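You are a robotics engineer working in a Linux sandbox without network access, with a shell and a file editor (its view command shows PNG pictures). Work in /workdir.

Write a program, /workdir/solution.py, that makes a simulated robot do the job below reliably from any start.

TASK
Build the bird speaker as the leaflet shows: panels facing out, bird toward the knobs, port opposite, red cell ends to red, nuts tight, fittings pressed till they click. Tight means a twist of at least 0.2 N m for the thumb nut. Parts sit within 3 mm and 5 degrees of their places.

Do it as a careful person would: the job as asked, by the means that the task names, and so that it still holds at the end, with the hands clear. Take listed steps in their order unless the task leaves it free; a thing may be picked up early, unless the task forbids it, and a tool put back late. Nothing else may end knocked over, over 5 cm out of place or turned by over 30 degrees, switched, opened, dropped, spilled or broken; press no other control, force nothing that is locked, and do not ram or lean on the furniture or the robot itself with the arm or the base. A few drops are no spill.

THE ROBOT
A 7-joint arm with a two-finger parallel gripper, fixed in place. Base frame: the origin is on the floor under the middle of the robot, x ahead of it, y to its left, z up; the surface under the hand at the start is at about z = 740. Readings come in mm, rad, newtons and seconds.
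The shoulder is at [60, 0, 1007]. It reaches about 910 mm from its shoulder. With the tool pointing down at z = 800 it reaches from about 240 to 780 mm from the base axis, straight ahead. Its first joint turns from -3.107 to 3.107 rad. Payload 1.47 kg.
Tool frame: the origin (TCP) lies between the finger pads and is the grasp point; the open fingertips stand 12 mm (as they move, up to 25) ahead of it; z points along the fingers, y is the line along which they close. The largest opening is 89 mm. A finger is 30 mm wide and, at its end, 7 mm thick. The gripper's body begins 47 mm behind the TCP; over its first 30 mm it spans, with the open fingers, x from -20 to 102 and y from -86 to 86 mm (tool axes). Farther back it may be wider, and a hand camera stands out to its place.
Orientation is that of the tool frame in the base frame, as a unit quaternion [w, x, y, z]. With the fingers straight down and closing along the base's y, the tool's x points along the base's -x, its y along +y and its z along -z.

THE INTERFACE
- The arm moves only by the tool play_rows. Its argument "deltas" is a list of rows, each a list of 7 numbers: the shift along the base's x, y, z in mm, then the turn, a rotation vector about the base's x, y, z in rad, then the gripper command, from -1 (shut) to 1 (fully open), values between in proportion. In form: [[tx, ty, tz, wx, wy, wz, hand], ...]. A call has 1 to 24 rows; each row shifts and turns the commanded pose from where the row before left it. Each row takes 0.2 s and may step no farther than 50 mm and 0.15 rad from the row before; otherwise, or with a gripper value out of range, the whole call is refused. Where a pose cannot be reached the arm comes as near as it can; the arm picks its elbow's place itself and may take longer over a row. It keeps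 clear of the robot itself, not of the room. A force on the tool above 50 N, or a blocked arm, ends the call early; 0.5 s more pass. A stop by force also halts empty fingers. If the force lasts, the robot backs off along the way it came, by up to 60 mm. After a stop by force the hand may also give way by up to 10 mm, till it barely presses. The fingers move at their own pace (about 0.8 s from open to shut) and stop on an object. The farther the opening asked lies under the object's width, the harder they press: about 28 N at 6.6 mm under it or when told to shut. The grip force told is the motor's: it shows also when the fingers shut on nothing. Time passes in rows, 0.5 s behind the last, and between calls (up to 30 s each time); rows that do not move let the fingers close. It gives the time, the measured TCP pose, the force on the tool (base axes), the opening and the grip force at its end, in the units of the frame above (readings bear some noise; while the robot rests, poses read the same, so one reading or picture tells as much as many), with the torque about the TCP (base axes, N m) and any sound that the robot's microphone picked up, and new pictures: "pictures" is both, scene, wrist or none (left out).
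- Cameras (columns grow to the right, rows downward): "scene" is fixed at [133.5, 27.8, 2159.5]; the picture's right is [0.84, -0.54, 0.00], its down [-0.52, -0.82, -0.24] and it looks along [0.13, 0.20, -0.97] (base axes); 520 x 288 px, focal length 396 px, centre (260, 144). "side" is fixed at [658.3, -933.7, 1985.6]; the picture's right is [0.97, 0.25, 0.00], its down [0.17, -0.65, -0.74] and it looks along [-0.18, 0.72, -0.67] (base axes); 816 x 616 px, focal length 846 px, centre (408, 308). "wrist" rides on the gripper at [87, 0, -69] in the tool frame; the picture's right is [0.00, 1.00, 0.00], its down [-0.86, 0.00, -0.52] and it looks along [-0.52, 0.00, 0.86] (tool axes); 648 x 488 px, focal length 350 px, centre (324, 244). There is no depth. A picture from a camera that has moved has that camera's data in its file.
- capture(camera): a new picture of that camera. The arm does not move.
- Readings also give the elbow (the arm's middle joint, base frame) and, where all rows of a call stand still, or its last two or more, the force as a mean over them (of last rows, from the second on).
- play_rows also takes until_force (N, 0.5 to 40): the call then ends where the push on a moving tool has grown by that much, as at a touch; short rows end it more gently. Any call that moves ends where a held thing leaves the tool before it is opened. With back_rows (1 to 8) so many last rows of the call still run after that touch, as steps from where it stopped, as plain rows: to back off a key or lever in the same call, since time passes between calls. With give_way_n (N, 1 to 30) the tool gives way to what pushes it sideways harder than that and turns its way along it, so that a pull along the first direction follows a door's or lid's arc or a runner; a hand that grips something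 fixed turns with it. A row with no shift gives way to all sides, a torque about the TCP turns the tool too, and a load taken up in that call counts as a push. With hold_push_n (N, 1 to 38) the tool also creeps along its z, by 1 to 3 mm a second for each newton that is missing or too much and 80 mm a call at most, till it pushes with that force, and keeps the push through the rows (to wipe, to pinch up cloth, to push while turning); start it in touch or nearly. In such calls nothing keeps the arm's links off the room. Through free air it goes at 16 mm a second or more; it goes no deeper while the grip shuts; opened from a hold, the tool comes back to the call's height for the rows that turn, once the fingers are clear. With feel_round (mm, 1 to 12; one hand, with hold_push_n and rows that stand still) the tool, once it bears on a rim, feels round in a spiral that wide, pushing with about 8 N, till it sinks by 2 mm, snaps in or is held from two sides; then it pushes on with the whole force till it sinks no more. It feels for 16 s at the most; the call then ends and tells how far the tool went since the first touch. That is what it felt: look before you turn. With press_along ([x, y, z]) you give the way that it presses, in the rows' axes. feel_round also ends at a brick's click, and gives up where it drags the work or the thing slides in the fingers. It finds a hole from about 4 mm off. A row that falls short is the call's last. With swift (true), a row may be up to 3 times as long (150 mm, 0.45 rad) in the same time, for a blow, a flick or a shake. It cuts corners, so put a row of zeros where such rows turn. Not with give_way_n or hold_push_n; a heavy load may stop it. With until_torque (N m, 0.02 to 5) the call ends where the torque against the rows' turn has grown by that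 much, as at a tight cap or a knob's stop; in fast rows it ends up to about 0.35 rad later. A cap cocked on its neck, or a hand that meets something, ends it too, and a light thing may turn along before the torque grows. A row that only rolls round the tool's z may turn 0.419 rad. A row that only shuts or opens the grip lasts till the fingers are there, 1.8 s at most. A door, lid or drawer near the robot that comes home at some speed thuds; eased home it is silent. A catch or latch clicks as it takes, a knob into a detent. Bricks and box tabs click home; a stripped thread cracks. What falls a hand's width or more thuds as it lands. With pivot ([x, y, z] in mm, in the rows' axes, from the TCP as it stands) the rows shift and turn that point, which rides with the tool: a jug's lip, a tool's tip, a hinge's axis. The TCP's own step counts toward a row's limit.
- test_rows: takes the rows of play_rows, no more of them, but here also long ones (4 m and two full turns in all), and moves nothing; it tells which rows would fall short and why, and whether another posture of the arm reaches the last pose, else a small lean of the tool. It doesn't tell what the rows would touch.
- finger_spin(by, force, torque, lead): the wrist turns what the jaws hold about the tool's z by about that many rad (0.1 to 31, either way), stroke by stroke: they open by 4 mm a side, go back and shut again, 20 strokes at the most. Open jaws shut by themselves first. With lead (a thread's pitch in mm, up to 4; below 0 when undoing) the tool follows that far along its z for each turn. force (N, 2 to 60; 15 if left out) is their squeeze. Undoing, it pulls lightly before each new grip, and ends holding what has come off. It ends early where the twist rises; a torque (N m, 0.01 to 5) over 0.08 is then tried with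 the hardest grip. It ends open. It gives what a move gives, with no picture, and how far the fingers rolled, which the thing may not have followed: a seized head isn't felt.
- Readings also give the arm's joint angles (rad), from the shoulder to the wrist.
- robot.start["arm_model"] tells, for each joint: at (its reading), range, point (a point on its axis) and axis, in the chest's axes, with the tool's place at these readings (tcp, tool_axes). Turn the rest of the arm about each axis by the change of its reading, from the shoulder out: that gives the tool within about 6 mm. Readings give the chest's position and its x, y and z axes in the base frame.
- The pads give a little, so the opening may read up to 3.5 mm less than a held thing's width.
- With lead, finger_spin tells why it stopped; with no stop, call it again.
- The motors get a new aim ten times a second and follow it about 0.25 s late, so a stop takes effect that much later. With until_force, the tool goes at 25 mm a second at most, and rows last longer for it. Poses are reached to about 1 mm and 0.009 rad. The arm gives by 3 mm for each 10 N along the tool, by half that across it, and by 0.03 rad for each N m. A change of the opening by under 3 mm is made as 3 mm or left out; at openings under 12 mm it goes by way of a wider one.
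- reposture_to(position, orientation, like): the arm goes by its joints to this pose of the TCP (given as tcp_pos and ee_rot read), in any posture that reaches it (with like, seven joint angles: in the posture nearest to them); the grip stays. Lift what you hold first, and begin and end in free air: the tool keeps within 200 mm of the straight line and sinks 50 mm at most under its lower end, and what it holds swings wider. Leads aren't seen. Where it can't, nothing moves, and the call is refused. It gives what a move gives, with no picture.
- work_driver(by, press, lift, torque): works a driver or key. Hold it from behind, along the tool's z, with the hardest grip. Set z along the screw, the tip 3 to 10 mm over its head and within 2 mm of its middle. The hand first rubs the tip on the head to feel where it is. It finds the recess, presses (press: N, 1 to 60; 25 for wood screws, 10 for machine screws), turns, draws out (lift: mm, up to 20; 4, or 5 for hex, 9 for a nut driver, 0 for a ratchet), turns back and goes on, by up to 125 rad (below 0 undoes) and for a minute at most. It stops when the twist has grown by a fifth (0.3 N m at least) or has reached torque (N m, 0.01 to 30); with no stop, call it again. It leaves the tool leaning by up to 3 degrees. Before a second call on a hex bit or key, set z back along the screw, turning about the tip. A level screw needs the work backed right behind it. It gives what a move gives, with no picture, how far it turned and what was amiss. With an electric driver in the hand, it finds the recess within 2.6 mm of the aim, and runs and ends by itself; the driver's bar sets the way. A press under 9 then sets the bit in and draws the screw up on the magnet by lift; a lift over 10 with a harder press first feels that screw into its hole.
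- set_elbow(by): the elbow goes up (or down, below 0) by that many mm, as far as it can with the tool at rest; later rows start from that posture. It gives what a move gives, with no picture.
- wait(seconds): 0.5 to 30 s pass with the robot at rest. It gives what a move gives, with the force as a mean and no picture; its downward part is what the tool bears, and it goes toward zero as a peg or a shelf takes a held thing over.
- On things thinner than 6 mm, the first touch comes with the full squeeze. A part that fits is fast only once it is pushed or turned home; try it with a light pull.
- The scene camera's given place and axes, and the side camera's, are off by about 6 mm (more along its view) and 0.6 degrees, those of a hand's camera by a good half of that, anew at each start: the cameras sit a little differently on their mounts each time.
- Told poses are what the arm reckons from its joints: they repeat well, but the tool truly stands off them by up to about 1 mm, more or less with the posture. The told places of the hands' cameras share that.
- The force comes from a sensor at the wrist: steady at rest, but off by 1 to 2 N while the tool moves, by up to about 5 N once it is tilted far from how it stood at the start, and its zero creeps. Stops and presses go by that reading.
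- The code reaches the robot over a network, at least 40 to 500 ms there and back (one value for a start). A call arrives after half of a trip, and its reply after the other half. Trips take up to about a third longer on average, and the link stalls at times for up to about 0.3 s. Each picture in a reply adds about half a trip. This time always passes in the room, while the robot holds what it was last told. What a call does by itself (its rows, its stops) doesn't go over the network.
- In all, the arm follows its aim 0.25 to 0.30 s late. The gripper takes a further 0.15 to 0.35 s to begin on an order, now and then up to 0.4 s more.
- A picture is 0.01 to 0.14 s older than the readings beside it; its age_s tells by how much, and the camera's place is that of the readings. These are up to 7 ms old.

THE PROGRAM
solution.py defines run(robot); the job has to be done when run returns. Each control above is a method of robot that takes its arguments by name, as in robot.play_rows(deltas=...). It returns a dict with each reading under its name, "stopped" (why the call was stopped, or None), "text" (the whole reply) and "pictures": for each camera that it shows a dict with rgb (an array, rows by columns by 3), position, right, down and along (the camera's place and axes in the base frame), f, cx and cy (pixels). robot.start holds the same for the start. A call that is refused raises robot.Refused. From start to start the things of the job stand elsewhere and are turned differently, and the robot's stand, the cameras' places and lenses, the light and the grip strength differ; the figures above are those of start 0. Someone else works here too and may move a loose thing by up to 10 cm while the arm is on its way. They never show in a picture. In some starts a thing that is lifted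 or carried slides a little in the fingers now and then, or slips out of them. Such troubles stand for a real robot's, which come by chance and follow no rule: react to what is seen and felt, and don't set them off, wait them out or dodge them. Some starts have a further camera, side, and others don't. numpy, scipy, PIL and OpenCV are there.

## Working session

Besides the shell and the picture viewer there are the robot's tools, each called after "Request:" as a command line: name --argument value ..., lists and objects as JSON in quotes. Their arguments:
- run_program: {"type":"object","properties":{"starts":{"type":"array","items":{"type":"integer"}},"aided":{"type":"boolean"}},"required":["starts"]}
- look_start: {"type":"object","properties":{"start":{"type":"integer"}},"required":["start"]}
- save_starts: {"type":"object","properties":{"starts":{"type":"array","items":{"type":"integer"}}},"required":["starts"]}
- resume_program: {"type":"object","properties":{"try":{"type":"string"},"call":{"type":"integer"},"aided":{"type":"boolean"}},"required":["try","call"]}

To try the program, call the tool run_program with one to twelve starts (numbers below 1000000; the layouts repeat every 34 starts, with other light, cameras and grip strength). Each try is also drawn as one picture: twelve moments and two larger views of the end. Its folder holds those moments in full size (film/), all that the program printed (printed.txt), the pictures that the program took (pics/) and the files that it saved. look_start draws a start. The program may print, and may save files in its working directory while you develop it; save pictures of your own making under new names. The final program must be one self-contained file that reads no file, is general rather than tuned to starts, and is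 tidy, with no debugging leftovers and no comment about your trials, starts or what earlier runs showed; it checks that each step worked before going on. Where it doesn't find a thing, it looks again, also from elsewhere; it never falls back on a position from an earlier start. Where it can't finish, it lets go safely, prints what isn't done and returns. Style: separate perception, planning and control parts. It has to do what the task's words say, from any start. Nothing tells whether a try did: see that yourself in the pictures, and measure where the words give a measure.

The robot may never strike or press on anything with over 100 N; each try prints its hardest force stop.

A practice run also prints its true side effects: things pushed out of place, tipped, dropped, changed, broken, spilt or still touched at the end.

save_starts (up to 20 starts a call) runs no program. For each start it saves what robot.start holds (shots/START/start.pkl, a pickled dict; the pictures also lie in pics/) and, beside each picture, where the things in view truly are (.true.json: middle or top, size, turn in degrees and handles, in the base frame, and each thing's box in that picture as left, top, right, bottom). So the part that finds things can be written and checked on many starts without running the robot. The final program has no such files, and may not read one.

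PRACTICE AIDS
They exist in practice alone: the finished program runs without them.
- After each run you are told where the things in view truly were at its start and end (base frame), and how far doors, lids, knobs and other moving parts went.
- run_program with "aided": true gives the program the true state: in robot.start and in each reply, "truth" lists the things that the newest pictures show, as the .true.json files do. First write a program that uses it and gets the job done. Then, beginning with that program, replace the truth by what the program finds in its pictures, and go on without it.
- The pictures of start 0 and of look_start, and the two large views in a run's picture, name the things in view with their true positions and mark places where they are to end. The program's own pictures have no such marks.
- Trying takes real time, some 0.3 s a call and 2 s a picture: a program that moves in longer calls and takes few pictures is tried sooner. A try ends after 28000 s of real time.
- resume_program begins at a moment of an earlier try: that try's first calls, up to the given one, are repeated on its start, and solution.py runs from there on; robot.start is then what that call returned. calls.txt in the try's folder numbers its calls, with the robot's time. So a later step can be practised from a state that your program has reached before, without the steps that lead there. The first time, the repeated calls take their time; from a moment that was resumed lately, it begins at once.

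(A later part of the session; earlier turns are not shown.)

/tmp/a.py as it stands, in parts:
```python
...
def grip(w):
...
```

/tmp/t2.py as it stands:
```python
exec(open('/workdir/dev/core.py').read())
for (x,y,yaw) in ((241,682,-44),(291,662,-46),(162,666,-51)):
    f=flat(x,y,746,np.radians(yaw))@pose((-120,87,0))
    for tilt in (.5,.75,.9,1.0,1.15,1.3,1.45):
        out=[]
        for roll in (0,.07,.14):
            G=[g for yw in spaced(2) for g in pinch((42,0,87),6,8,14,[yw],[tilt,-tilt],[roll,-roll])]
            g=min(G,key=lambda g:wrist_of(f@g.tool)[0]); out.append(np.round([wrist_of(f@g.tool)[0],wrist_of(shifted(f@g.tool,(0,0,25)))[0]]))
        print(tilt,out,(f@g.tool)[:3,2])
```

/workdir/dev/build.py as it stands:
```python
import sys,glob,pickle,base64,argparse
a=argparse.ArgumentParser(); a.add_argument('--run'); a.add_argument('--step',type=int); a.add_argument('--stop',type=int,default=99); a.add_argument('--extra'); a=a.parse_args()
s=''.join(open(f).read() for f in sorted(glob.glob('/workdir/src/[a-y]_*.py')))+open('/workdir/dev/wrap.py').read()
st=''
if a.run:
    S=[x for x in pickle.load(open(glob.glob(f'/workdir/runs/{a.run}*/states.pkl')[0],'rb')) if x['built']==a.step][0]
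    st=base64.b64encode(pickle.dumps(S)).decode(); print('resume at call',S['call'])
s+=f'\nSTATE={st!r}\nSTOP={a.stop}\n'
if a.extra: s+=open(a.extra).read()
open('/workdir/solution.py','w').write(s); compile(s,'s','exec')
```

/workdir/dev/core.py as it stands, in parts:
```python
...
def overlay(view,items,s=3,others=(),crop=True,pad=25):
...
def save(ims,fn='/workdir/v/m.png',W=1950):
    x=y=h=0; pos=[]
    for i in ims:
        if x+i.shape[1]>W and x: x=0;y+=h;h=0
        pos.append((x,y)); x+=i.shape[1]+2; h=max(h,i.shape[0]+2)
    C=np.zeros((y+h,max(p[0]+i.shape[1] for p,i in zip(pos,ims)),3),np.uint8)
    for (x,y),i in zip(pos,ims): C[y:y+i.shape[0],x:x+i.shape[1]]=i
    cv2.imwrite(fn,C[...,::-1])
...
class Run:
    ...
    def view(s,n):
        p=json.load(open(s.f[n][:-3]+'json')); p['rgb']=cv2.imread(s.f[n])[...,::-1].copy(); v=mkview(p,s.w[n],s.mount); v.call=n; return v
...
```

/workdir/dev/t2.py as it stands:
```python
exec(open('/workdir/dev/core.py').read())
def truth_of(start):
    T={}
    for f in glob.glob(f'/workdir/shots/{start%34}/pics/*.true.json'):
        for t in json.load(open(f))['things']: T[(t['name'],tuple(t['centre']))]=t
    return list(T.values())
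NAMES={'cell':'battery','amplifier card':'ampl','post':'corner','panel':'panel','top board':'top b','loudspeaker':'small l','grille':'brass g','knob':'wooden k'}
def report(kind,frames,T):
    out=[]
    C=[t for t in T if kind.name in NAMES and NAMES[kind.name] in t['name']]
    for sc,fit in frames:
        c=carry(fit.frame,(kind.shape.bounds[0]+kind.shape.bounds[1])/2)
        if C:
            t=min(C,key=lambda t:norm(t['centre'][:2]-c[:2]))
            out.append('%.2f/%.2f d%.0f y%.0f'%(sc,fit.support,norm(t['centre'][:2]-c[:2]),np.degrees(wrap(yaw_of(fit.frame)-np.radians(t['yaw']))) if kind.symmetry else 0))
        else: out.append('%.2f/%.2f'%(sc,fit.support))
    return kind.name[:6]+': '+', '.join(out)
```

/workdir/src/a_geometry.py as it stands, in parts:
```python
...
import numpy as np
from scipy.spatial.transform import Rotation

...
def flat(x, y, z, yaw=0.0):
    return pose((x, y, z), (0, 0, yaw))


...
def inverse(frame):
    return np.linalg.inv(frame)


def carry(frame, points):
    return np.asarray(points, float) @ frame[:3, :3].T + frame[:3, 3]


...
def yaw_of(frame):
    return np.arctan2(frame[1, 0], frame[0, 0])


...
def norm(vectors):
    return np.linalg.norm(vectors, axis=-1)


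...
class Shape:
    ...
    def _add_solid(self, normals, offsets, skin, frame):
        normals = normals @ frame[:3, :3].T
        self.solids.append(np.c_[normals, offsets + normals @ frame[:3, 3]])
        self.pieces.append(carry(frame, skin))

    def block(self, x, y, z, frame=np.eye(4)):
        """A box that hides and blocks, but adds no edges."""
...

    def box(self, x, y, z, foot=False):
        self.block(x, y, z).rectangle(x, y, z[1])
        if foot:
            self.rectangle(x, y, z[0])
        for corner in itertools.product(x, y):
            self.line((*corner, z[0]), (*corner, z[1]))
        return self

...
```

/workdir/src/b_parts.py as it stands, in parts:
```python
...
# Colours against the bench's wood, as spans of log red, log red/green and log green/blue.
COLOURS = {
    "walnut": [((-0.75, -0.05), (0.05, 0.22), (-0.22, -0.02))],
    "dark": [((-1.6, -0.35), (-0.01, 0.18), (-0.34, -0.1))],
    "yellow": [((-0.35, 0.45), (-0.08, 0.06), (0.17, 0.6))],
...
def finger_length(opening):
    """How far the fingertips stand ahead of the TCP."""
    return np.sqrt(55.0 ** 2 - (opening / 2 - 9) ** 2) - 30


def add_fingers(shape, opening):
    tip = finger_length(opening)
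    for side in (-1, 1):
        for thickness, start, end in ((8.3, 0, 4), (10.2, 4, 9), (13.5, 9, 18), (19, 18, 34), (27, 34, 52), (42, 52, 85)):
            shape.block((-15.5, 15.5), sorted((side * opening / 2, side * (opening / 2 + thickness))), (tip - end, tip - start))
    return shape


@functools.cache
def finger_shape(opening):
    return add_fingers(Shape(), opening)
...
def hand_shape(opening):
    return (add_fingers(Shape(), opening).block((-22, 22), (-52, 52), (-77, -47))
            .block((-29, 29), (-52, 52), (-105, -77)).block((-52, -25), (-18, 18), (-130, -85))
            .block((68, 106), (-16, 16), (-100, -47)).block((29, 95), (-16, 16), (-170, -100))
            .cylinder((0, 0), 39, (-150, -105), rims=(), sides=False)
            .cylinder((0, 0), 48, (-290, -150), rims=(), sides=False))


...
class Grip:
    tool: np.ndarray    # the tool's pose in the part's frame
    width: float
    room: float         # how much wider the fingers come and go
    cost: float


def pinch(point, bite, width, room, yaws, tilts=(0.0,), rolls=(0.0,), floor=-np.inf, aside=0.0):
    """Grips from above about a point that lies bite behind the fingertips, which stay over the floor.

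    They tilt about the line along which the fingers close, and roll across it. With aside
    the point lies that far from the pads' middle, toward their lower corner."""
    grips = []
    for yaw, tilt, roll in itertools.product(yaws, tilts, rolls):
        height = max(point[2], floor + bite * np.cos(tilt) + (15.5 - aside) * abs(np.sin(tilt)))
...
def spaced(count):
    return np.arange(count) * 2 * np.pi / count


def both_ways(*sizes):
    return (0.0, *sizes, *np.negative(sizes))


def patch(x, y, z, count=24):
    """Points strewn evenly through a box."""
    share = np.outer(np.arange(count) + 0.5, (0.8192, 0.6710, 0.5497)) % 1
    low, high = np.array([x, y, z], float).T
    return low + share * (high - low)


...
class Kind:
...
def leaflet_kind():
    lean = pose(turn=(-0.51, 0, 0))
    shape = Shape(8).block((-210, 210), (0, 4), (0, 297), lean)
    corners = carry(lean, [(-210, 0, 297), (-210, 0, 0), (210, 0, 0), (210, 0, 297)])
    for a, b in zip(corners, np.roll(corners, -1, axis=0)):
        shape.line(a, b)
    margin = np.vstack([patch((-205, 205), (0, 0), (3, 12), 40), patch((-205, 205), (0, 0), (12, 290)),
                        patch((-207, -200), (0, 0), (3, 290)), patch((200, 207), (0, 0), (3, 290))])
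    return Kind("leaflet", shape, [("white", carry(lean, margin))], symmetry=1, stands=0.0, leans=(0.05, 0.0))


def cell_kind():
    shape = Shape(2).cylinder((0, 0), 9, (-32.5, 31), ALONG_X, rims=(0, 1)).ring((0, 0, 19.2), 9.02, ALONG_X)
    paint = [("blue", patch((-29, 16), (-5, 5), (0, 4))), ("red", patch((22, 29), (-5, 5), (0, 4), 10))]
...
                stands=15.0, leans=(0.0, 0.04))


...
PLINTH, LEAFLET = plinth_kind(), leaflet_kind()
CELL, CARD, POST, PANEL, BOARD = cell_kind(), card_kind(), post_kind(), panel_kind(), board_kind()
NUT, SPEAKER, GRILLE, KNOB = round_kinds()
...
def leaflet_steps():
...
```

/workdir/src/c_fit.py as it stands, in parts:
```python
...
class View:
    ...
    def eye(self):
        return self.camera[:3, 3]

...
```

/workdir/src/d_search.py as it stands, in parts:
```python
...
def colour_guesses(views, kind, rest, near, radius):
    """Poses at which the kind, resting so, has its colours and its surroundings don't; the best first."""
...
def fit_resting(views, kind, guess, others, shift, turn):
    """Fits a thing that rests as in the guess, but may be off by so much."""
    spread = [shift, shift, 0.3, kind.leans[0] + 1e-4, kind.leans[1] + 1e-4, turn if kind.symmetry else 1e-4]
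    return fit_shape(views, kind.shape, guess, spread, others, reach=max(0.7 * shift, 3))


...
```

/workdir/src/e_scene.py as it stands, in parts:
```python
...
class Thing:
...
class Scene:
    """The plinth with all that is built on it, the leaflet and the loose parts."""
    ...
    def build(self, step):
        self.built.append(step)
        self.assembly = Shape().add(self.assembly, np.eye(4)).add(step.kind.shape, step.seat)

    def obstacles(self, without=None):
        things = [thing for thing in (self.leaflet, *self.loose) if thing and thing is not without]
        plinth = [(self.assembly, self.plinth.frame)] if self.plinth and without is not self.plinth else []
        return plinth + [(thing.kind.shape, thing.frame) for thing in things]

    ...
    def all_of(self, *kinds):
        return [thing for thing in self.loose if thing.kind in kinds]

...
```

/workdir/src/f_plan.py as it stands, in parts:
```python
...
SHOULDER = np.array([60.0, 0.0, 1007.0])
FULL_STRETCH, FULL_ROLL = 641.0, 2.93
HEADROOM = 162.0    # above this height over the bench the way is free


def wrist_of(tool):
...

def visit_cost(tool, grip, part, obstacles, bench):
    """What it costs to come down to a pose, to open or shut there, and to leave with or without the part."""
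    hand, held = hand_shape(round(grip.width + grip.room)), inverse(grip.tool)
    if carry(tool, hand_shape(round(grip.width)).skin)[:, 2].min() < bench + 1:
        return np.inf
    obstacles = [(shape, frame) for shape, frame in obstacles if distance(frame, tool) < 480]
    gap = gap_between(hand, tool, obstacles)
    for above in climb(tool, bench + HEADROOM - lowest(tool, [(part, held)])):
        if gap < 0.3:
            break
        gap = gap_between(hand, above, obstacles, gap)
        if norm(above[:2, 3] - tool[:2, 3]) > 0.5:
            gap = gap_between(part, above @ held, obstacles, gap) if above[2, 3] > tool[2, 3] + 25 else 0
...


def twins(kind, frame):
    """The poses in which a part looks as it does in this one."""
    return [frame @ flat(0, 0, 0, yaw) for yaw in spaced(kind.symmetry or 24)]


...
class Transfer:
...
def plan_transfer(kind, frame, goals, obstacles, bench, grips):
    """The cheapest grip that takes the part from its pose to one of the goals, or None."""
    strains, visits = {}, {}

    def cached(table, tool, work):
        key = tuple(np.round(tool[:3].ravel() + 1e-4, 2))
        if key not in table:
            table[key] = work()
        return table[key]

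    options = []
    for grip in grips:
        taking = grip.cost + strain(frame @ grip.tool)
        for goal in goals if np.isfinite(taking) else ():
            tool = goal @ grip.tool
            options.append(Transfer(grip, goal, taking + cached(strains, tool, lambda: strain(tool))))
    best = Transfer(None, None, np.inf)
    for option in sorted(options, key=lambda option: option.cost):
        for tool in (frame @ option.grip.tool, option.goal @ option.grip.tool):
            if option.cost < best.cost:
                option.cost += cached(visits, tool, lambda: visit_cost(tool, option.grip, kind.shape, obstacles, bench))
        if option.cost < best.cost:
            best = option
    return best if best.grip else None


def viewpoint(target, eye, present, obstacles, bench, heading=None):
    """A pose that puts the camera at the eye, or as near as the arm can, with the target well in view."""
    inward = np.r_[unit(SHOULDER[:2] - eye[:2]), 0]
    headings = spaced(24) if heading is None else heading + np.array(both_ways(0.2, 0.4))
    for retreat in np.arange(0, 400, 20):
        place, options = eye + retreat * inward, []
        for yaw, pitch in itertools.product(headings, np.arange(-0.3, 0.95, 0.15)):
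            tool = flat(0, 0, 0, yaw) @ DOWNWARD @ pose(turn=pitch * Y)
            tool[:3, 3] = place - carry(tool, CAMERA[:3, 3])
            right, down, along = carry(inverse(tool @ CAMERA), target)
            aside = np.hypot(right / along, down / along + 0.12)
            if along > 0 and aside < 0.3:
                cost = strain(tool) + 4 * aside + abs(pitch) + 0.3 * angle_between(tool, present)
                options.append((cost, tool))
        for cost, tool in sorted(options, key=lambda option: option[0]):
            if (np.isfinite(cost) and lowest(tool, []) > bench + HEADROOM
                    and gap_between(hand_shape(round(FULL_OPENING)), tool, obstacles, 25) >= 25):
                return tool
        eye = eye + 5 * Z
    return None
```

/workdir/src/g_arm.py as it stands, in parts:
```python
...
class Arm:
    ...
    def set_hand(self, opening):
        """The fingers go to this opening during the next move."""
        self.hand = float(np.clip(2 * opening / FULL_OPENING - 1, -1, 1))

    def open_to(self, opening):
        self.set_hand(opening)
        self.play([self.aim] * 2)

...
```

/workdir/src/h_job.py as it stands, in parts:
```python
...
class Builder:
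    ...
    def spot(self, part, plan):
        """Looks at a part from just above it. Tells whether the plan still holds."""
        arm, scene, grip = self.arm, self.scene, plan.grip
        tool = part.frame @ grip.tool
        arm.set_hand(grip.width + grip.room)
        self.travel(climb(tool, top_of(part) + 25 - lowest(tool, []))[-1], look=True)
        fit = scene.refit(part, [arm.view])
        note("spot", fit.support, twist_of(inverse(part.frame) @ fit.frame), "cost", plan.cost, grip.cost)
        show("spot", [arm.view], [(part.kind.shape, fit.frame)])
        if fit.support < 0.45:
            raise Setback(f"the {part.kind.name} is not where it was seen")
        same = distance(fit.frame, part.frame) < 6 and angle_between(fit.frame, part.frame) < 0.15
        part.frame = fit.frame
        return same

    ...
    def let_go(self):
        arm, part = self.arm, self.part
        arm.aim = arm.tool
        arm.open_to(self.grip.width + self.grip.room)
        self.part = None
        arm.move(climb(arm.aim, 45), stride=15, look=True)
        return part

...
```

Request:
resume_program --try "009_start0" --call 18 --aided true

```text
start 0: the program ran to its end; ended at 118 s after 24 calls; force stops 0; side effects: none; picture: runs/010_start0/film.png
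truly, at the start (base frame, mm): speaker plinth middle [351.0, 387.0, 809.0], turned 163.0 degrees; corner post middle [12.0, 581.0, 796.0], turned -45.0 degrees; corner post middle [91.0, 584.0, 796.0], turned -154.0 degrees; corner post middle [152.0, 522.0, 796.0], turned 104.0 degrees; corner post middle [140.0, 454.0, 796.0], turned -45.0 degrees; bird panel middle [104.0, 631.0, 793.0], turned -45.0 degrees; port panel middle [193.0, 550.0, 793.0], turned -45.0 degrees; rosette panel middle [167.0, 695.0, 793.0], turned -45.0 degrees; rosette panel middle [252.0, 610.0, 793.0], turned -45.0 degrees; top board middle [599.0, 236.0, 761.0], turned -52.0 degrees; small loudspeaker middle [700.0, 169.0, 764.0], turned -52.0 degrees; brass grille middle [643.0, 122.0, 752.0], turned -52.0 degrees; amplifier card middle [484.0, 200.0, 771.0], turned -52.0 degrees; battery cell middle [548.0, 144.0, 755.0], turned -52.0 degrees; wooden knob middle [594.0, 75.0, 754.0], turned -52.0 degrees; battery cell middle [521.0, 123.0, 755.0], turned -52.0 degrees
truly, at the end (base frame, mm): speaker plinth middle [351.0, 387.0, 809.0], turned 163.0 degrees; corner post middle [12.0, 581.0, 796.0], turned -45.0 degrees; corner post middle [91.0, 584.0, 796.0], turned -154.0 degrees; corner post middle [152.0, 522.0, 796.0], turned 104.0 degrees; corner post middle [140.0, 454.0, 796.0], turned -45.0 degrees; bird panel middle [104.0, 631.0, 793.0], turned -45.0 degrees; port panel middle [193.0, 550.0, 793.0], turned -45.0 degrees; rosette panel middle [167.0, 695.0, 793.0], turned -45.0 degrees; rosette panel middle [252.0, 610.0, 793.0], turned -45.0 degrees; top board middle [599.0, 236.0, 761.0], turned -52.0 degrees; small loudspeaker middle [700.0, 169.0, 764.0], turned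 -52.0 degrees; brass grille middle [643.0, 122.0, 752.0], turned -52.0 degrees; amplifier card middle [484.0, 200.0, 771.0], turned -52.0 degrees; battery cell middle [548.0, 144.0, 755.0], turned -52.0 degrees; wooden knob middle [593.0, 75.0, 754.0], turned -52.0 degrees; battery cell middle [336.0, 336.0, 776.0], turned 163.0 degrees
  File "solution.py", line 1346, in do
    raise Setback(f"no grip takes the {step.name} to its place")
<run_path>.Setback: no grip takes the cell to its place

built 1
```

```bash
cd /workdir && python3 - <<'E'
s=open('src/a_geometry.py').read()
s=s.replace('from scipy.spatial.transform','from scipy.spatial import ConvexHull\nfrom scipy.spatial.transform')
s=s.replace('''    def box(self''','''    def hull(self, skin):
        """The convex solid round some points; it adds no edges."""
        planes = np.unique(ConvexHull(skin).equations.round(6), axis=0)
        self._add_solid(planes[:, :3], -planes[:, 3], np.array(skin), np.eye(4))
        return self

    def box(self''')
open('src/a_geometry.py','w').write(s)
s=open('src/b_parts.py').read()
a=s.index('def add_fingers'); b=s.index('@functools.cache\ndef finger_shape')
s=s[:a]+'''def add_fingers(shape, opening):
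    tip = finger_length(opening)
    for side in (-1, 1):
        shape.hull([(x, side * (opening / 2 + share * (7.5 + 0.45 * back)), tip - back) for x in np.linspace(-15.5, 15.5, 5)
                    for share in (0, 1) for back in (0, 3, 6, 10, 15, 22, 30, 40, 52)])
        shape.block((-15.5, 15.5), sorted((side * opening / 2, side * (opening / 2 + 42))), (tip - 85, tip - 52))
    return shape


'''+s[b:]
s=s.replace('''    room: float         # how much wider the fingers come and go
    cost: float
''','''    room: float         # how much wider the fingers come
    cost: float

    @property
    def coming(self):
        return self.width + self.room

    @property
    def going(self):
        return self.width + 0.65 * self.room
''')
open('src/b_parts.py','w').write(s)
s=open('src/f_plan.py').read()
s=s.replace('def visit_cost(tool, grip, part, obstacles, bench):','def visit_cost(tool, grip, opening, part, obstacles, bench):').replace('hand_shape(round(grip.width + grip.room)), inverse','hand_shape(round(opening)), inverse')
s=s.replace('''        for tool in (frame @ option.grip.tool, option.goal @ option.grip.tool):
            if option.cost < best.cost:
                option.cost += cached(visits, tool, lambda: visit_cost(tool, option.grip, kind.shape, obstacles, bench))''','''        grip = option.grip
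        for tool, opening in ((frame @ grip.tool, grip.coming), (option.goal @ grip.tool, grip.going)):
            if option.cost < best.cost:
                option.cost += cached(visits, tool, lambda: visit_cost(tool, grip, opening, kind.shape, obstacles, bench))''')
open('src/f_plan.py','w').write(s)
s=open('src/h_job.py').read()
s=s.replace('arm.set_hand(grip.width + grip.room)','arm.set_hand(grip.coming)').replace('arm.open_to(self.grip.width + self.grip.room)','arm.open_to(self.grip.going)')
open('src/h_job.py','w').write(s)
E
cut -c1-220 runs/010_start0/log.txt; python3 dev/build.py --run 009 --step 0
```

```text
18 ===== 0 cell t 75.30
19 spot 0.72 [0.8 -0.9 -0.0 | -0 -11 1] cost 3.99 0.00
27 grip 18.00 28.10 [0.  0.  0.5] [-0.4 -0.2 0.7 | -1 -0 -1]
28 lift True 18.00 [-0.3  0.1 -0.2]
30 held 0.65 [-0.1 0.0 -0.7 | -0 2 -1] plinth 0.79 [-0.1 0.4 0.0 | -0 0 -0]
31 held 0.64 [-0.1 0.1 -0.8 | -0 3 1] plinth 0.70 [-0.3 0.6 0.1 | -0 0 0]
38 aimed [0.1 -0.4 16.3 | -2 -1 -2] [ 0.1  0.1 -0.1] [0.0, 0.02, 0.01] clicks 0 None []
39 down [0.3 -0.6 5.6 | -2 1 -0] [ 0.3  0.6 -0.2] [-0.01, -0.01, 0.04] clicks 0 stopped in row 10: the force on the tool changed by as much as was asked; the commanded pose now lies on the row's line, as far along as the
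40 press [0.2 -0.9 -0.0 | -2 -5 -0] [-3.7 -5.3 14.7] [-0.07, 0.34, 0.05] clicks 1 None ['mean force: [-2.92, -4.05, 11.58]', 'heard: snap']
42 seated 0.66 [0.0 -0.0 -0.4 | -0 1 -2]
42 ===== 1 cell t 117.90
42 Traceback (most recent call last):   File "solution.py", line 1426, in run     try: b.run()          ~~~~~^^   File "solution.py", line 1359, in run     self.do(step)     ~~~~~~~^^^^^^   File "solution.py", line 1346,
resume at call 18
```

Request:
resume_program --try "009_start0" --call 18 --aided true

```text
start 0: the program ran to its end; ended at 75 s after 0 calls; force stops 0; side effects: none; picture: runs/011_start0/film.png
truly, at the start (base frame, mm): speaker plinth middle [351.0, 387.0, 809.0], turned 163.0 degrees; corner post middle [12.0, 581.0, 796.0], turned -45.0 degrees; corner post middle [91.0, 584.0, 796.0], turned -154.0 degrees; corner post middle [152.0, 522.0, 796.0], turned 104.0 degrees; corner post middle [140.0, 454.0, 796.0], turned -45.0 degrees; bird panel middle [104.0, 631.0, 793.0], turned -45.0 degrees; port panel middle [193.0, 550.0, 793.0], turned -45.0 degrees; rosette panel middle [167.0, 695.0, 793.0], turned -45.0 degrees; rosette panel middle [252.0, 610.0, 793.0], turned -45.0 degrees; top board middle [599.0, 236.0, 761.0], turned -52.0 degrees; small loudspeaker middle [700.0, 169.0, 764.0], turned -52.0 degrees; brass grille middle [643.0, 122.0, 752.0], turned -52.0 degrees; amplifier card middle [484.0, 200.0, 771.0], turned -52.0 degrees; battery cell middle [548.0, 144.0, 755.0], turned -52.0 degrees; wooden knob middle [594.0, 75.0, 754.0], turned -52.0 degrees; battery cell middle [521.0, 123.0, 755.0], turned -52.0 degrees
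truly, at the end (base frame, mm): speaker plinth middle [351.0, 387.0, 809.0], turned 163.0 degrees; corner post middle [12.0, 581.0, 796.0], turned -45.0 degrees; corner post middle [91.0, 584.0, 796.0], turned -154.0 degrees; corner post middle [152.0, 522.0, 796.0], turned 104.0 degrees; corner post middle [140.0, 454.0, 796.0], turned -45.0 degrees; bird panel middle [104.0, 631.0, 793.0], turned -45.0 degrees; port panel middle [193.0, 550.0, 793.0], turned -45.0 degrees; rosette panel middle [167.0, 695.0, 793.0], turned -45.0 degrees; rosette panel middle [252.0, 610.0, 793.0], turned -45.0 degrees; top board middle [599.0, 236.0, 761.0], turned -52.0 degrees; small loudspeaker middle [700.0, 169.0, 764.0], turned -52.0 degrees; brass grille middle [643.0, 122.0, 752.0], turned -52.0 degrees; amplifier card middle [484.0, 200.0, 771.0], turned -52.0 degrees; battery cell middle [548.0, 144.0, 755.0], turned -52.0 degrees; wooden knob middle [594.0, 75.0, 754.0], turned -52.0 degrees; battery cell middle [521.0, 123.0, 755.0], turned -52.0 degrees
  File "solution.py", line 1363, in do
    raise Setback(f"no grip takes the {step.name} to its place")
<run_path>.Setback: no grip takes the cell to its place

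built 0
```

```bash
cd /workdir && python3 - <<'E'
s=open('src/f_plan.py').read()
s=s.replace('if gap < 0.3:','if gap < -BRUSH:').replace('return np.inf if gap < 0.3 else 3 * (1 - gap / 12) ** 2','return np.inf if gap < -BRUSH else 3 * (1 - gap / 12) ** 2 + 4 * max(0.0, 1 - gap)')
s=s.replace('if above[2, 3] > tool[2, 3] + 25 else 0','if above[2, 3] > tool[2, 3] + 25 else -np.inf')
s=s.replace('''HEADROOM = 162.0    # above this height over the bench the way is free
''','''HEADROOM = 162.0    # above this height over the bench the way is free
BRUSH = 1.5         # the hand's shape is drawn so much too large
''')
s=s.replace('''def viewpoint(''','''def straight(grips):
    """The grips that bear a push."""
    return [grip for grip in grips if grip.cost < 1]


def viewpoint(''')
open('src/f_plan.py','w').write(s)
s=open('src/b_parts.py').read()
s=s.replace('''    return Kind("cell", shape, paint, 1, pinch((0, 0, 0), 3.5, 18, 5, spaced(2)),
                stands''','''    grips = [grip for x in both_ways(3) for grip in pinch((x, 0, 0), 3.5, 18, 5, spaced(2))]
    return Kind("cell", shape, paint, 1, grips, stands''')
open('src/b_parts.py','w').write(s)
E
python3 - <<'E'
import pickle,numpy as np
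exec(open('/workdir/dev/core.py').read())
st=Run('009').states[0]; B=[t for t in st['loose'] if t['kind']=='top board'][0]['frame']; B=flat(*B[:3,3],np.radians(-52))
for t in st['loose']:
    if t['kind'] not in('post','panel'): print(t['kind'],(inverse(B)@t['frame'])[:3,3].round(0),end='; ')
print(st['leaflet']['frame'][:3,3],np.degrees(yaw_of(st['leaflet']['frame'])))
for d in sorted(glob.glob('/workdir/runs/008*')):
    st=Run(d.split('/')[-1]).states[0]; L=st['leaflet']['frame']; print(d[-7:],(inverse(flat(*L[:3,3],yaw_of(L)))@st['plinth']['frame'])[:2,3].round(0),L[:2,3].round(0),np.degrees(yaw_of(L)).round(0))
E
```

```text
top board [0. 0. 0.]; cell [  41. -131.   -1.]; cell [ 41. -97.  -1.]; loudspeaker [115.  38. -10.]; grille [117. -36. -11.]; thumb nut [  73. -166.  -10.]; thumb nut [  28. -167.  -10.]; thumb nut [ -17. -167.  -10.]; thumb nut [ -62. -168.  -10.]; knob [ 124. -156.  -10.]; knob [ 124. -104.  -10.]; amplifier card [ -43. -107.  -11.]; [445.109 564.887 740.823] -40.45017002323302
start19 [  -9. -179.] [548. 455.] -49.0
_start2 [  23. -137.] [540. 631.] -42.0
_start3 [-278.  310.] [228. 819.] 137.0
start34 [  50. -226.] [452. 568.] -40.0
start39 [-42. 205.] [482. 714.] 136.0
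start46 [ -10. -230.] [475. 480.] -44.0
_start7 [ -77. -215.] [645. 595.] -46.0
_start9 [ -46. -153.] [438. 513.] -37.0
```

```bash
cd /workdir && cat > dev/t5.py <<'E'
exec(open('/workdir/dev/t2.py').read())
ims=[]
for d in sorted(glob.glob('/workdir/runs/008*')):
    R=Run(d.split('/')[-1]); st=R.states[0]; V=[R.view(n) for n in R.w][:3]
    rest=flat(0,0,st['bench']); L=[]; best=None
    for sc,g in itertools.islice(colour_guesses(V,LEAFLET,rest,st['plinth']['frame'][:2,3],400),3):
        f=fit_resting(V,LEAFLET,g,[],20,.1); L.append('%.2f/%.2f (%d %d %d)->(%d %d %d)'%(sc,f.support,*g[:2,3],np.degrees(yaw_of(g)),*f.frame[:2,3],np.degrees(yaw_of(f.frame))))
        if best is None: best=f.frame
    print(d[-7:],*L)
    if d[-2:] in('t3','39'): ims+=[overlay(v,[(LEAFLET.shape,best)],s=1,crop=False) for v in V]
save([cv2.resize(i,None,fx=.8,fy=.8,interpolation=cv2.INTER_AREA) for i in ims],W=1600)
E
python3 dev/t5.py
```

```text
start19 0.58/0.29 (719 506 -52)->(717 497 -53) 0.56/0.27 (554 734 102)->(560 727 98) 0.44/0.77 (531 477 -50)->(546 457 -49)
_start2 0.66/0.17 (499 913 93)->(501 911 92) 0.66/0.85 (544 629 -41)->(539 631 -41) 0.60/0.32 (731 674 -172)->(717 670 -175)
_start3 0.63/0.31 (389 740 115)->(387 742 119) 0.53/0.47 (215 820 142)->(228 818 137) 0.43/0.71 (388 558 -43)->(369 575 -43)
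start34 0.65/0.81 (443 560 -39)->(443 562 -40) 0.59/0.46 (435 741 111)->(434 724 105) 0.48/0.19 (605 662 95)->(605 646 96)
start39 0.60/0.29 (356 937 102)->(354 936 105) 0.58/0.49 (478 719 133)->(488 707 135) 0.56/0.27 (704 693 -23)->(695 688 -22)
start46 0.59/0.67 (473 486 -45)->(474 480 -44) 0.53/0.23 (526 661 100)->(526 659 102) 0.49/0.35 (345 722 135)->(341 715 140)
_start7 0.82/0.80 (643 594 -45)->(644 594 -45) 0.70/0.36 (614 840 86)->(605 838 91) 0.45/0.24 (821 493 -28)->(821 485 -29)
_start9 0.54/0.77 (439 515 -39)->(438 512 -37) 0.54/0.28 (536 670 -159)->(529 668 -157) 0.51/0.27 (364 773 122)->(362 779 120)
```

View /workdir/v/m.png

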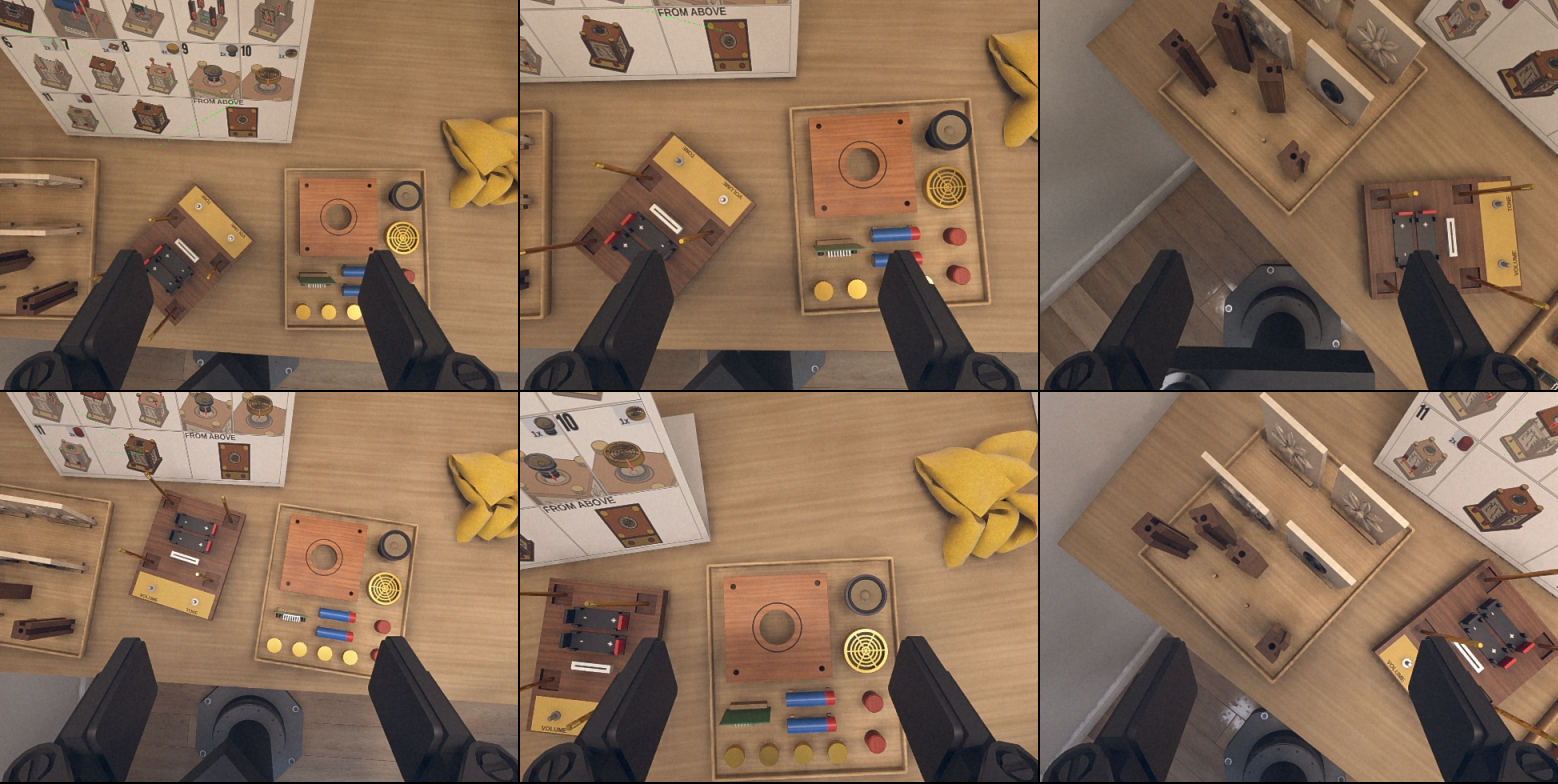

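```bash
cd /workdir && python3 - <<'E'
s=open('src/b_parts.py').read()
a=s.index('    margin = np.vstack([patch((-205'); b=s.index('def cell_kind')
s=s[:a]+'''    margin = np.vstack([patch((-205, 205), (0, 0), (6, 16), 40), *(patch((a * 195, a * 203), (0, 0), (6, 150)) for a in (-1, 1))])
    wood = np.vstack([patch((-205, 205), (-20, -8), (0, 0), 40), *(patch((a * 222, a * 235), (0, 15), (0, 0), 10) for a in (-1, 1))])
    return Kind("leaflet", shape, [("white", carry(lean, margin)), ("wood", wood)], symmetry=1, stands=0.0, leans=(0.05, 0.0))


'''+s[b:]
s=s.replace('''COLOURS = {
''','''COLOURS = {
    "wood": [((-0.3, 0.15), (-0.04, 0.04), (-0.06, 0.08))],
''')
open('src/b_parts.py','w').write(s)
E
sed -i '/ims+=/d;/^save/d' dev/t5.py; python3 dev/t5.py
```

```text
start19 0.73/0.80 (549 448 -50)->(547 454 -49) 0.52/0.33 (689 278 -50)->(689 276 -52) 0.47/0.24 (769 521 42)->(762 521 45)
_start2 0.77/0.85 (543 629 -41)->(539 631 -41) 0.58/0.38 (835 653 51)->(834 645 47) 0.53/0.46 (684 500 -39)->(686 499 -41)
_start3 0.67/0.74 (367 578 -43)->(368 575 -43) 0.47/0.35 (507 438 -43)->(513 440 -43) 0.43/0.62 (244 716 -50)->(244 692 -43)
start34 0.79/0.81 (441 559 -41)->(443 562 -40) 0.58/0.47 (592 430 -39)->(594 435 -40) 0.53/0.67 (309 687 -45)->(314 672 -40)
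start39 0.69/0.81 (415 653 -43)->(416 657 -44) 0.61/0.39 (721 665 44)->(720 666 45) 0.50/0.63 (292 791 -50)->(295 776 -44)
start46 0.66/0.67 (472 486 -45)->(474 480 -44) 0.53/0.36 (633 317 -43)->(634 316 -45) 0.41/0.23 (379 682 113)->(382 692 110)
_start7 0.89/0.79 (642 595 -45)->(645 594 -45) 0.69/0.28 (641 840 77)->(628 835 84) 0.56/0.31 (815 438 -39)->(826 423 -42)
_start9 0.72/0.77 (439 507 -36)->(438 512 -37) 0.48/0.40 (642 380 -30)->(643 365 -34) 0.45/0.26 (303 765 -81)->(311 769 -86)
```

```bash
cd /workdir && cat > dev/plan_all.py <<'E'
exec(open('/workdir/dev/t2.py').read())
LEAF={19:(547,454,-49),2:(539,631,-41),3:(368,575,-43),0:(443,562,-40),5:(416,657,-44),12:(474,480,-44),7:(645,594,-45),9:(438,512,-37)}
def scene_of(s):
    T=truth_of(s); S=Scene(); g=lambda n:[t for t in T if n in t['name']]
    P=g('plinth')[0]; S.plinth=Thing(PLINTH,flat(*P['centre'][:2],740,np.radians(P['yaw']))@flat(0,23.5,0))
    B=g('top b')[0]; B=flat(*B['centre'][:2],740,np.radians(B['yaw']))
    for k,xy in ((BOARD,[(0,0)]),(CELL,[(40,-98),(40,-132)]),(SPEAKER,[(115,37)]),(GRILLE,[(117,-37)]),(NUT,[(73,-167),(28,-167),(-17,-167),(-62,-167)]),(KNOB,[(124,-157),(124,-105)]),(CARD,[(-43,-107)])):
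        S.loose+=[Thing(k,B@flat(*p,k.stands)) for p in xy]
    for t in g('corner'): S.loose.append(Thing(POST,flat(*t['centre'][:2],746,np.radians(t['yaw']))))
    for t in g('panel'): S.loose.append(Thing(PANEL,flat(*t['centre'][:2],746,np.radians(t['yaw']))@flat(0,2,0),t['name'].split()[0]))
    if s in LEAF: S.leaflet=Thing(LEAFLET,flat(*LEAF[s][:2],740,np.radians(LEAF[s][2])))
    else: S.leaflet=Thing(LEAFLET,flat(*S.plinth.frame[:2,3],740,-np.pi/4)@flat(0,150,0))
    return S
if __name__=='__main__':
  for s in range(20)[int(sys.argv[1])::2]:
    S=scene_of(s); L=[]; t0=time.time()
    for step in leaflet_steps():
        goals=twins(step.kind,S.plinth.frame@step.seat); best=None
        for part in [t for t in S.all_of(step.kind) if t.face==step.face]:
            p=plan_transfer(part.kind,part.frame,goals,S.obstacles(without=part),740,straight(part.kind.grips) if part.kind is PANEL else part.kind.grips)
            if p and (best is None or p.cost<best[0].cost): best=(p,part)
        tag=''
        if best is None and step.kind is PANEL:
            part=min([t for t in S.all_of(step.kind) if t.face==step.face],key=lambda t:norm(t.frame[:2,3]-SHOULDER[:2]))
            slots=[f@flat(0,0,0,y) for f in S.slots for y in spaced(2) if plan_transfer(PANEL,f@flat(0,0,0,y),goals,S.obstacles(without=part),740,straight(PANEL.grips))]
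            p=plan_transfer(PANEL,part.frame,slots,S.obstacles(without=part),740,PANEL.grips)
            if p: best=(p,part); tag='R'
        if best is None: L.append(step.name[:3]+'!!!'); part=S.all_of(step.kind)[0]
        else:
            p,part=best; L.append(tag+'%.0f'%p.cost+('t%.1f'%(p.grip.cost/3) if p.grip.cost else ''))
        if step.kind is PANEL: S.slots.append(part.frame)
        S.loose.remove(part); S.build(step)
    print(s,'c',*L[:2],'k',L[2],'P',*L[3:7],'pan',*L[7:11],'b',L[11],'n',*L[12:16],'s',L[16],'g',L[17],'kn',*L[18:],'%.0fs'%(time.time()-t0),flush=True)
E
(python3 dev/plan_all.py 0 > /tmp/a & python3 dev/plan_all.py 1 > /tmp/b; wait); cat /tmp/a /tmp/b | sort -n
```

```text
0 c 3 11 k 1 P 0 0 0 1 pan 0 0 0 1t0.2 b 0 n 1 1 1 1 s 2 g 1 kn 1t0.2 1t0.2 14s
1 c 3 11 k 0 P 0 0 0 0 pan 0 0 0 2t0.2 b 0 n 1 1 1 1 s 2 g 1 kn 1t0.2 1t0.2 17s
3 c 3 11 k 0 P 0 0 0 1 pan 0 1 0 3t0.2 b 0 n 1 1 1 1 s 2 g 1 kn 1t0.2 1t0.2 9s
5 c 3 11 k 0 P 0 0 2t0.2 1t0.2 pan 1 3t0.2 3t0.2 R3t0.8 b 0 n 1 1 1 3 s 2 g 1 kn 1t0.2 1t0.2 11s
7 c 3 11 k 0 P 0 1t0.2 1t0.2 0 pan 1t0.2 R2t0.5 R6t1.2 R9t2.1 b 0 n 1 3 2 1 s 4t0.5 g 2t0.1 kn 1t0.2 2t0.2 9s
9 c 3 11 k 0 P 0 0 0 0 pan 0 0 0 3t0.2 b 0 n 1 1 1 1 s 2 g 1 kn 1t0.2 1t0.2 10s
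11 c 3 11 k 1 P 0 0 0 0 pan 0 1 1t0.2 R2t0.5 b 0 n 1 1 1 1 s 2 g 1 kn 2t0.2 3t0.3 11s
13 c 3 11 k 0 P 0 0 0 0 pan 0 1t0.2 0 3t0.2 b 0 n 1 1 1 1 s 2 g 1 kn 2 3 11s
15 c 3 11 k 1 P 0 0 1t0.2 7t0.8 pan 0 3t0.2 R2t0.5 R4t1.0 b 0 n 1 1 1 1 s 2 g 1 kn 1t0.2 1t0.2 11s
17 c 3 11 k 0 P 0 0 0 1 pan 0 1t0.2 1t0.2 R2t0.5 b 0 n 1 1 1 1 s 2 g 1 kn 1t0.2 1t0.2 11s
19 c 3 11 k 1 P 0 0 0 0 pan 0 0 0 0 b 0 n 1 1 1 1 s 2t0.1 g 1 kn 1t0.1 1t0.2 11sTraceback (most recent call last):
  File "/workdir/dev/plan_all.py", line 24, in <module>
    part=min([t for t in S.all_of(step.kind) if t.face==step.face],key=lambda t:norm(t.frame[:2,3]-SHOULDER[:2]))
ValueError: min() iterable argument is empty
```

```bash
cd /workdir && sed -i "s/part=S.all_of(step.kind)\[0\]/part=[t for t in S.all_of(step.kind) if t.face==step.face][0]/" dev/plan_all.py && python3 dev/plan_all.py 0 | cut -c1-120 & cd /workdir && python3 dev/build.py --run 009 --step 0; wait
```

```text
resume at call 18
0 c 3 11 k 1 P 0 0 0 1 pan 0 0 0 1t0.2 b 0 n 1 1 1 1 s 2 g 1 kn 1t0.2 1t0.2 9s
2 c 3 11 k 1 P 0 0 2t0.4 1t0.2 pan por!!! R2t0.5 R5t0.8 R9t2.1 b 0 n 1 1 3 thu!!! s 3t0.3 g 1 kn 1t0.2 2t0.2 10s
4 c 3 11 k 1 P 0 0 1t0.2 3t0.2 pan 0 2t0.2 2t0.2 R3t0.8 b 0 n 1 1 1 1 s 2 g 1 kn 1t0.2 1t0.2 11s
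6 c 3 11 k 1 P 0 0 0 3t0.2 pan 0 1t0.2 2t0.2 R3t1.0 b 0 n 1 1 1 1 s 3t0.5 g 2 kn 13 1t0.1 11s
8 c 3 11 k 0 P 0 0 0 2 pan 0 0 1t0.2 R2t0.5 b 0 n 1 1 1 1 s 2t0.1 g 1 kn 1t0.2 1t0.2 10s
10 c 3 11 k 0 P 0 0 0 0 pan 0 2t0.2 R2t0.5 R4t1.0 b 0 n 1 1 1 1 s 3t0.3 g 1 kn 1t0.2 1t0.2 10s
12 c 3 11 k 0 P 0 0 0 0 pan 0 0 0 1t0.2 b 0 n 1 1 1 1 s 2 g 1 kn 1t0.2 1t0.2 10s
14 c 3 11 k 0 P 0 1 1 1 pan 0 2t0.2 3t0.2 R3t0.8 b 0 n 1 1 1 1 s 2 g 1 kn 1t0.2 11t0.1 12s
16 c 3 11 k 0 P 0 0 0 0 pan 0 1 1t0.2 R2t0.5 b 0 n 1 1 1 1 s 2t0.1 g 1 kn 1t0.2 1t0.2 10s
18 c 3 11 k 0 P 0 0 1t0.2 2t0.2 pan 0 3t0.2 R2t0.5 R4t1.0 b 0 n 1 1 1 1 s 2 g 1 kn 2 14 11s
```

Request:
resume_program --try "009_start0" --call 18 --aided true

```text
start 0: the program ran to its end; ended at 443 s after 174 calls; force stops 0; side effects: spk port is still touched; picture: runs/012_start0/film.png
truly, at the start (base frame, mm): speaker plinth middle [351.0, 387.0, 809.0], turned 163.0 degrees; corner post middle [12.0, 581.0, 796.0], turned -45.0 degrees; corner post middle [91.0, 584.0, 796.0], turned -154.0 degrees; corner post middle [152.0, 522.0, 796.0], turned 104.0 degrees; corner post middle [140.0, 454.0, 796.0], turned -45.0 degrees; bird panel middle [104.0, 631.0, 793.0], turned -45.0 degrees; port panel middle [193.0, 550.0, 793.0], turned -45.0 degrees; rosette panel middle [167.0, 695.0, 793.0], turned -45.0 degrees; rosette panel middle [252.0, 610.0, 793.0], turned -45.0 degrees; top board middle [599.0, 236.0, 761.0], turned -52.0 degrees; small loudspeaker middle [700.0, 169.0, 764.0], turned -52.0 degrees; brass grille middle [643.0, 122.0, 752.0], turned -52.0 degrees; amplifier card middle [484.0, 200.0, 771.0], turned -52.0 degrees; battery cell middle [548.0, 144.0, 755.0], turned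 -52.0 degrees; wooden knob middle [594.0, 75.0, 754.0], turned -52.0 degrees; battery cell middle [521.0, 123.0, 755.0], turned -52.0 degrees
truly, at the end (base frame, mm): speaker plinth middle [353.0, 382.0, 809.0], turned 161.0 degrees; corner post middle [274.0, 326.0, 809.0], turned -19.0 degrees; corner post middle [380.0, 289.0, 809.0], turned 72.0 degrees; corner post middle [310.0, 431.0, 809.0], turned -109.0 degrees; corner post middle [416.0, 395.0, 809.0], turned 161.0 degrees; bird panel middle [103.0, 630.0, 793.0], turned -45.0 degrees; port panel middle [327.0, 305.0, 911.0], turned -17.0 degrees; rosette panel middle [167.0, 695.0, 793.0], turned -45.0 degrees; rosette panel middle [252.0, 610.0, 793.0], turned -45.0 degrees; top board middle [599.0, 236.0, 761.0], turned -52.0 degrees; small loudspeaker middle [700.0, 169.0, 764.0], turned -52.0 degrees; brass grille middle [643.0, 122.0, 752.0], turned -52.0 degrees; amplifier card middle [357.0, 395.0, 790.0], turned 161.0 degrees; battery cell middle [345.0, 361.0, 776.0], turned 161.0 degrees; wooden knob middle [593.0, 75.0, 754.0], turned -52.0 degrees; battery cell middle [335.0, 332.0, 776.0], turned 161.0 degrees
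 line 1300, in sight
    raise Setback("the part or the plinth is not where it should be")
<run_path>.Setback: the part or the plinth is not where it should be

built 7
```

```bash
cd /workdir && cat > dev/lg.sh <<'E'
#!/bin/bash
# lg.sh RUN FROM TO : compact log
awk -v a=${2:-0} -v b=${3:-99999} '$1>=a && $1<=b' /workdir/runs/$1*/log.txt | grep -v "^[0-9]* found" | sed -e "s/stopped in row [0-9]*: the force on the tool changed by as much as was asked.*/TOUCH/; s/ None \[\]//; s/'mean force: [^']*',* *//; s/  */ /g; s/clicks /c/; s/, / /g" | cut -c1-${W:-210}
E
chmod +x dev/lg.sh; W=330 dev/lg.sh 012 43 | grep -v "lift\|panel view"
```

```text
47 grip 18.00 28.20 [0.1 0.4 0.4] [0.1 0.5 -0.2 | 3 -3 -1]
50 held 0.70 [-0.6 0.0 0.2 | -0 4 0] plinth 0.78 [0.1 -0.2 -0.2 | -0 0 0]
51 held 0.65 [-0.4 0.1 0.0 | -0 4 1] plinth 0.70 [0.0 0.4 -0.0 | -0 0 -2]
57 aimed [0.1 0.4 16.8 | -2 -0 6] [ 0.2 -0.1 0. ] [0.01 0.05 0.01] c1
58 down [0.0 -0.5 5.9 | -4 -0 6] [ 0.3 0.4 -0.1] [-0.01 0.01 0.02] c1 TOUCH
59 press [0.2 -0.3 0.1 | -4 -4 6] [-4. -4.7 13.5] [-0.1 0.15 0.0] c2 None ['heard: snap']
61 seated 0.70 [0.1 -0.2 -0.1 | -0 3 3]
61 ===== 2 amplifier card t 159.50
62 guises [0.56 0.49]
62 spot 0.74 [1.0 -0.9 0.0 | -4 -3 0] cost 0.57 0.00
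66 grip 1.60 23.90 [-0.2 0.2 0.4] [-0.3 0.4 0.0 | 7 -0 0]
69 held 0.69 [0.5 0.0 0.0 | 1 1 0] plinth 0.76 [0.3 -0.6 0.0 | -0 -0 5]
70 held 0.68 [0.3 -0.0 -0.0 | 1 -1 0] plinth 0.68 [-0.3 0.6 -0.1 | -0 -0 -1]
78 aimed [0.3 -0.3 9.0 | -5 2 -2] [ 0.1 -0.3 0.3] [0.06 0.02 0.0] c2
79 down [0.3 -0.4 6.2 | -5 2 -2] [ 0.2 -0.2 1.6] [-0.03 0.03 0.01] c2 TOUCH
80 round [0.0 0.8 3.5 | -14 7 -15] [ 2.5 -0.1 7.3] [0.0 -0.12 0.02] c2 None []
81 down [0.4 0.1 3.5 | -8 10 -10] [0.2 0. 0.5] [0.04 0.06 0.01] c2 TOUCH
82 press [0.1 -2.1 3.1 | -10 10 -8] [-2.5 -1.5 13.4] [-0.16 0.22 -0.01] c2 None []
83 press [-0.5 -3.6 -0.1 | -13 15 -6] [-3.8 -3.3 23.5] [-0.2 0.38 0.1] c3 None ['heard: snap']
85 seated 0.74 [0.0 -0.1 0.8 | 17 -0 -9]
85 ===== 3 post t 217.30
87 guises [0.75 0.57 0.42 0.6 ]
87 spot 0.77 [1.3 -0.5 -0.1 | -1 -2 -10] cost 0.18 0.00
94 grip 25.90 27.90 [0.1 0. 0.5] [-0.3 0.4 0.2 | 5 -1 2]
97 held 0.67 [0.3 0.2 -0.1 | -2 -8 1] plinth 0.73 [0.2 -0.8 -0.2 | -0 -0 0]
98 held 0.69 [0.3 0.1 0.0 | -3 -10 1] plinth 0.73 [-0.1 0.3 -0.1 | -0 -0 0]
108 aimed [-0.3 0.8 121.0 | -0 -2 1] [0.1 0. 0.3] [-0.01 0.02 0.0] c3
110 down [-0.0 0.5 -0.4 | -0 -2 1] [-0.5 -0.7 3. ] [0.02 0.04 0.02] c3
112 seated 0.58 [-0.1 -0.0 -1.0 | -4 -2 1]
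112 ===== 4 post t 266.10
113 guises [0.72 0.6 0.42 0.55]
113 spot 0.76 [-0.8 0.3 -0.1 | 5 -2 -23] cost 0.36 0.00
119 grip 25.90 27.70 [-0.2 -0.1 0.3] [0.1 -0.4 -0.2 | 1 -1 -1]
122 held 0.67 [-0.6 0.1 0.3 | -3 5 1] plinth 0.75 [0.4 -0.4 -0.3 | -0 0 -4]
123 held 0.74 [-0.9 -0.0 0.5 | -6 6 1] plinth 0.76 [-0.2 0.6 -0.2 | -0 0 0]
130 aimed [0.2 0.4 121.6 | -0 5 6] [ 0. 0.1 -0.2] [-0.02 0.01 0.02] c3
132 down [-0.1 0.3 -1.4 | -0 5 4] [0.7 0.2 1.1] [-0.08 0.05 0.02] c3
134 seated 0.70 [-0.1 0.0 -1.4 | -1 3 -4]
134 ===== 5 post t 305.80
135 guises [0.57 0.45 0.25 0.37]
135 spot 0.67 [-1.4 -3.0 -0.2 | -8 3 33] cost 0.07 0.00
140 grip 25.90 27.40 [ 0.1 -0.1 0.5] [0.8 0.8 0.5 | 1 5 3]
142 held 0.66 [-0.8 -0.2 -0.3 | 1 -7 -0] plinth 0.74 [0.1 -0.8 0.1 | 0 0 2]
143 held 0.67 [-0.9 -0.2 -0.3 | 2 -7 -1] plinth 0.73 [0.2 -0.1 -0.1 | 0 0 -0]
145 aimed [0.1 0.1 121.0 | -1 7 -5] [ 0. 0. -0.1] [0.01 0.03 0.02] c3
147 down [0.1 -0.8 -0.8 | -4 7 -5] [-0.7 -1.4 2.7] [-0.17 0.09 0.02] c3
149 seated 0.67 [-0.1 -0.1 -2.4 | 10 -1 1]
149 ===== 6 post t 339.20
151 guises [0.42 0.28 0.2 0.34]
151 spot 0.62 [-0.0 -0.2 -0.1 | -4 2 -18] cost 0.59 0.00
158 grip 25.90 27.30 [0.3 0.1 0.8] [-0.2 0.6 0.0 | -4 1 -7]
161 held 0.65 [-0.4 -0.0 0.0 | 6 0 -1] plinth 0.69 [-0.0 -0.2 -0.1 | 0 0 0]
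162 held 0.65 [-0.5 0.1 0.1 | 8 2 -1] plinth 0.68 [-0.1 -0.1 -0.1 | 0 0 -1]
169 aimed [0.4 -0.1 121.1 | -4 -7 -1] [ 0.3 0. -0.1] [0.0 0.05 0.02] c3
170 down [0.0 0.2 119.1 | -4 -5 -1] [0.3 0. 0. ] [0.0 0.05 0.01] c3 TOUCH
171 round [-0.8 0.2 39.1 | -14 -17 -1] [0.6 0.1 0.1] [-0.03 0.03 0.0] c3 None []
172 down [-0.8 -0.1 2.2 | -11 -17 -1] [ 1.7 -0.4 -0.3] [-0.01 0.07 0.02] c3 TOUCH
173 round [-6.3 -0.2 -1.6 | -9 -24 -11] [2. 8.7 7.2] [0.18 0.09 0.0] c3 None []
173 down [-6.3 -0.2 -1.6 | -9 -24 -11] [2. 8.7 7.2] [0.18 0.09 0.0] c3 None []
175 seated 0.30 [-0.0 0.0 -0.2 | -8 -2 -1]
175 ===== 7 port panel t 410.80
181 spot 0.76 [-1.3 -0.8 0.0 | -6 -0 -5] cost 0.40 0.00
189 grip 7.90 28.00 [-0.1 -0.4 0.5] [-0.4 0.1 0.1 | 5 1 5]
191 held 0.55 [0.9 0.1 -0.1 | 1 -1 1] plinth 0.36 [-0.1 1.6 0.0 | 0 0 -4]
192 held 0.54 [0.9 0.1 -0.1 | 1 0 0] plinth 0.34 [-0.0 0.7 -0.1 | 0 0 3]
192 Traceback (most recent call last): File "solution.py" line 1450 in run try: b.run() ~~~~~^^ File "solution.py" line 1383 in run self.do(step) ~~~~~~~^^^^^^ File "solution.py" line 1372 in do self.aim_at(step seat) ~~~~~~~~~~~^^^^^^^^^^^^ File "solution.py" line 1315 in aim_at self.sight() ~~~~~~~~~~^^ File "solution.py" line
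```

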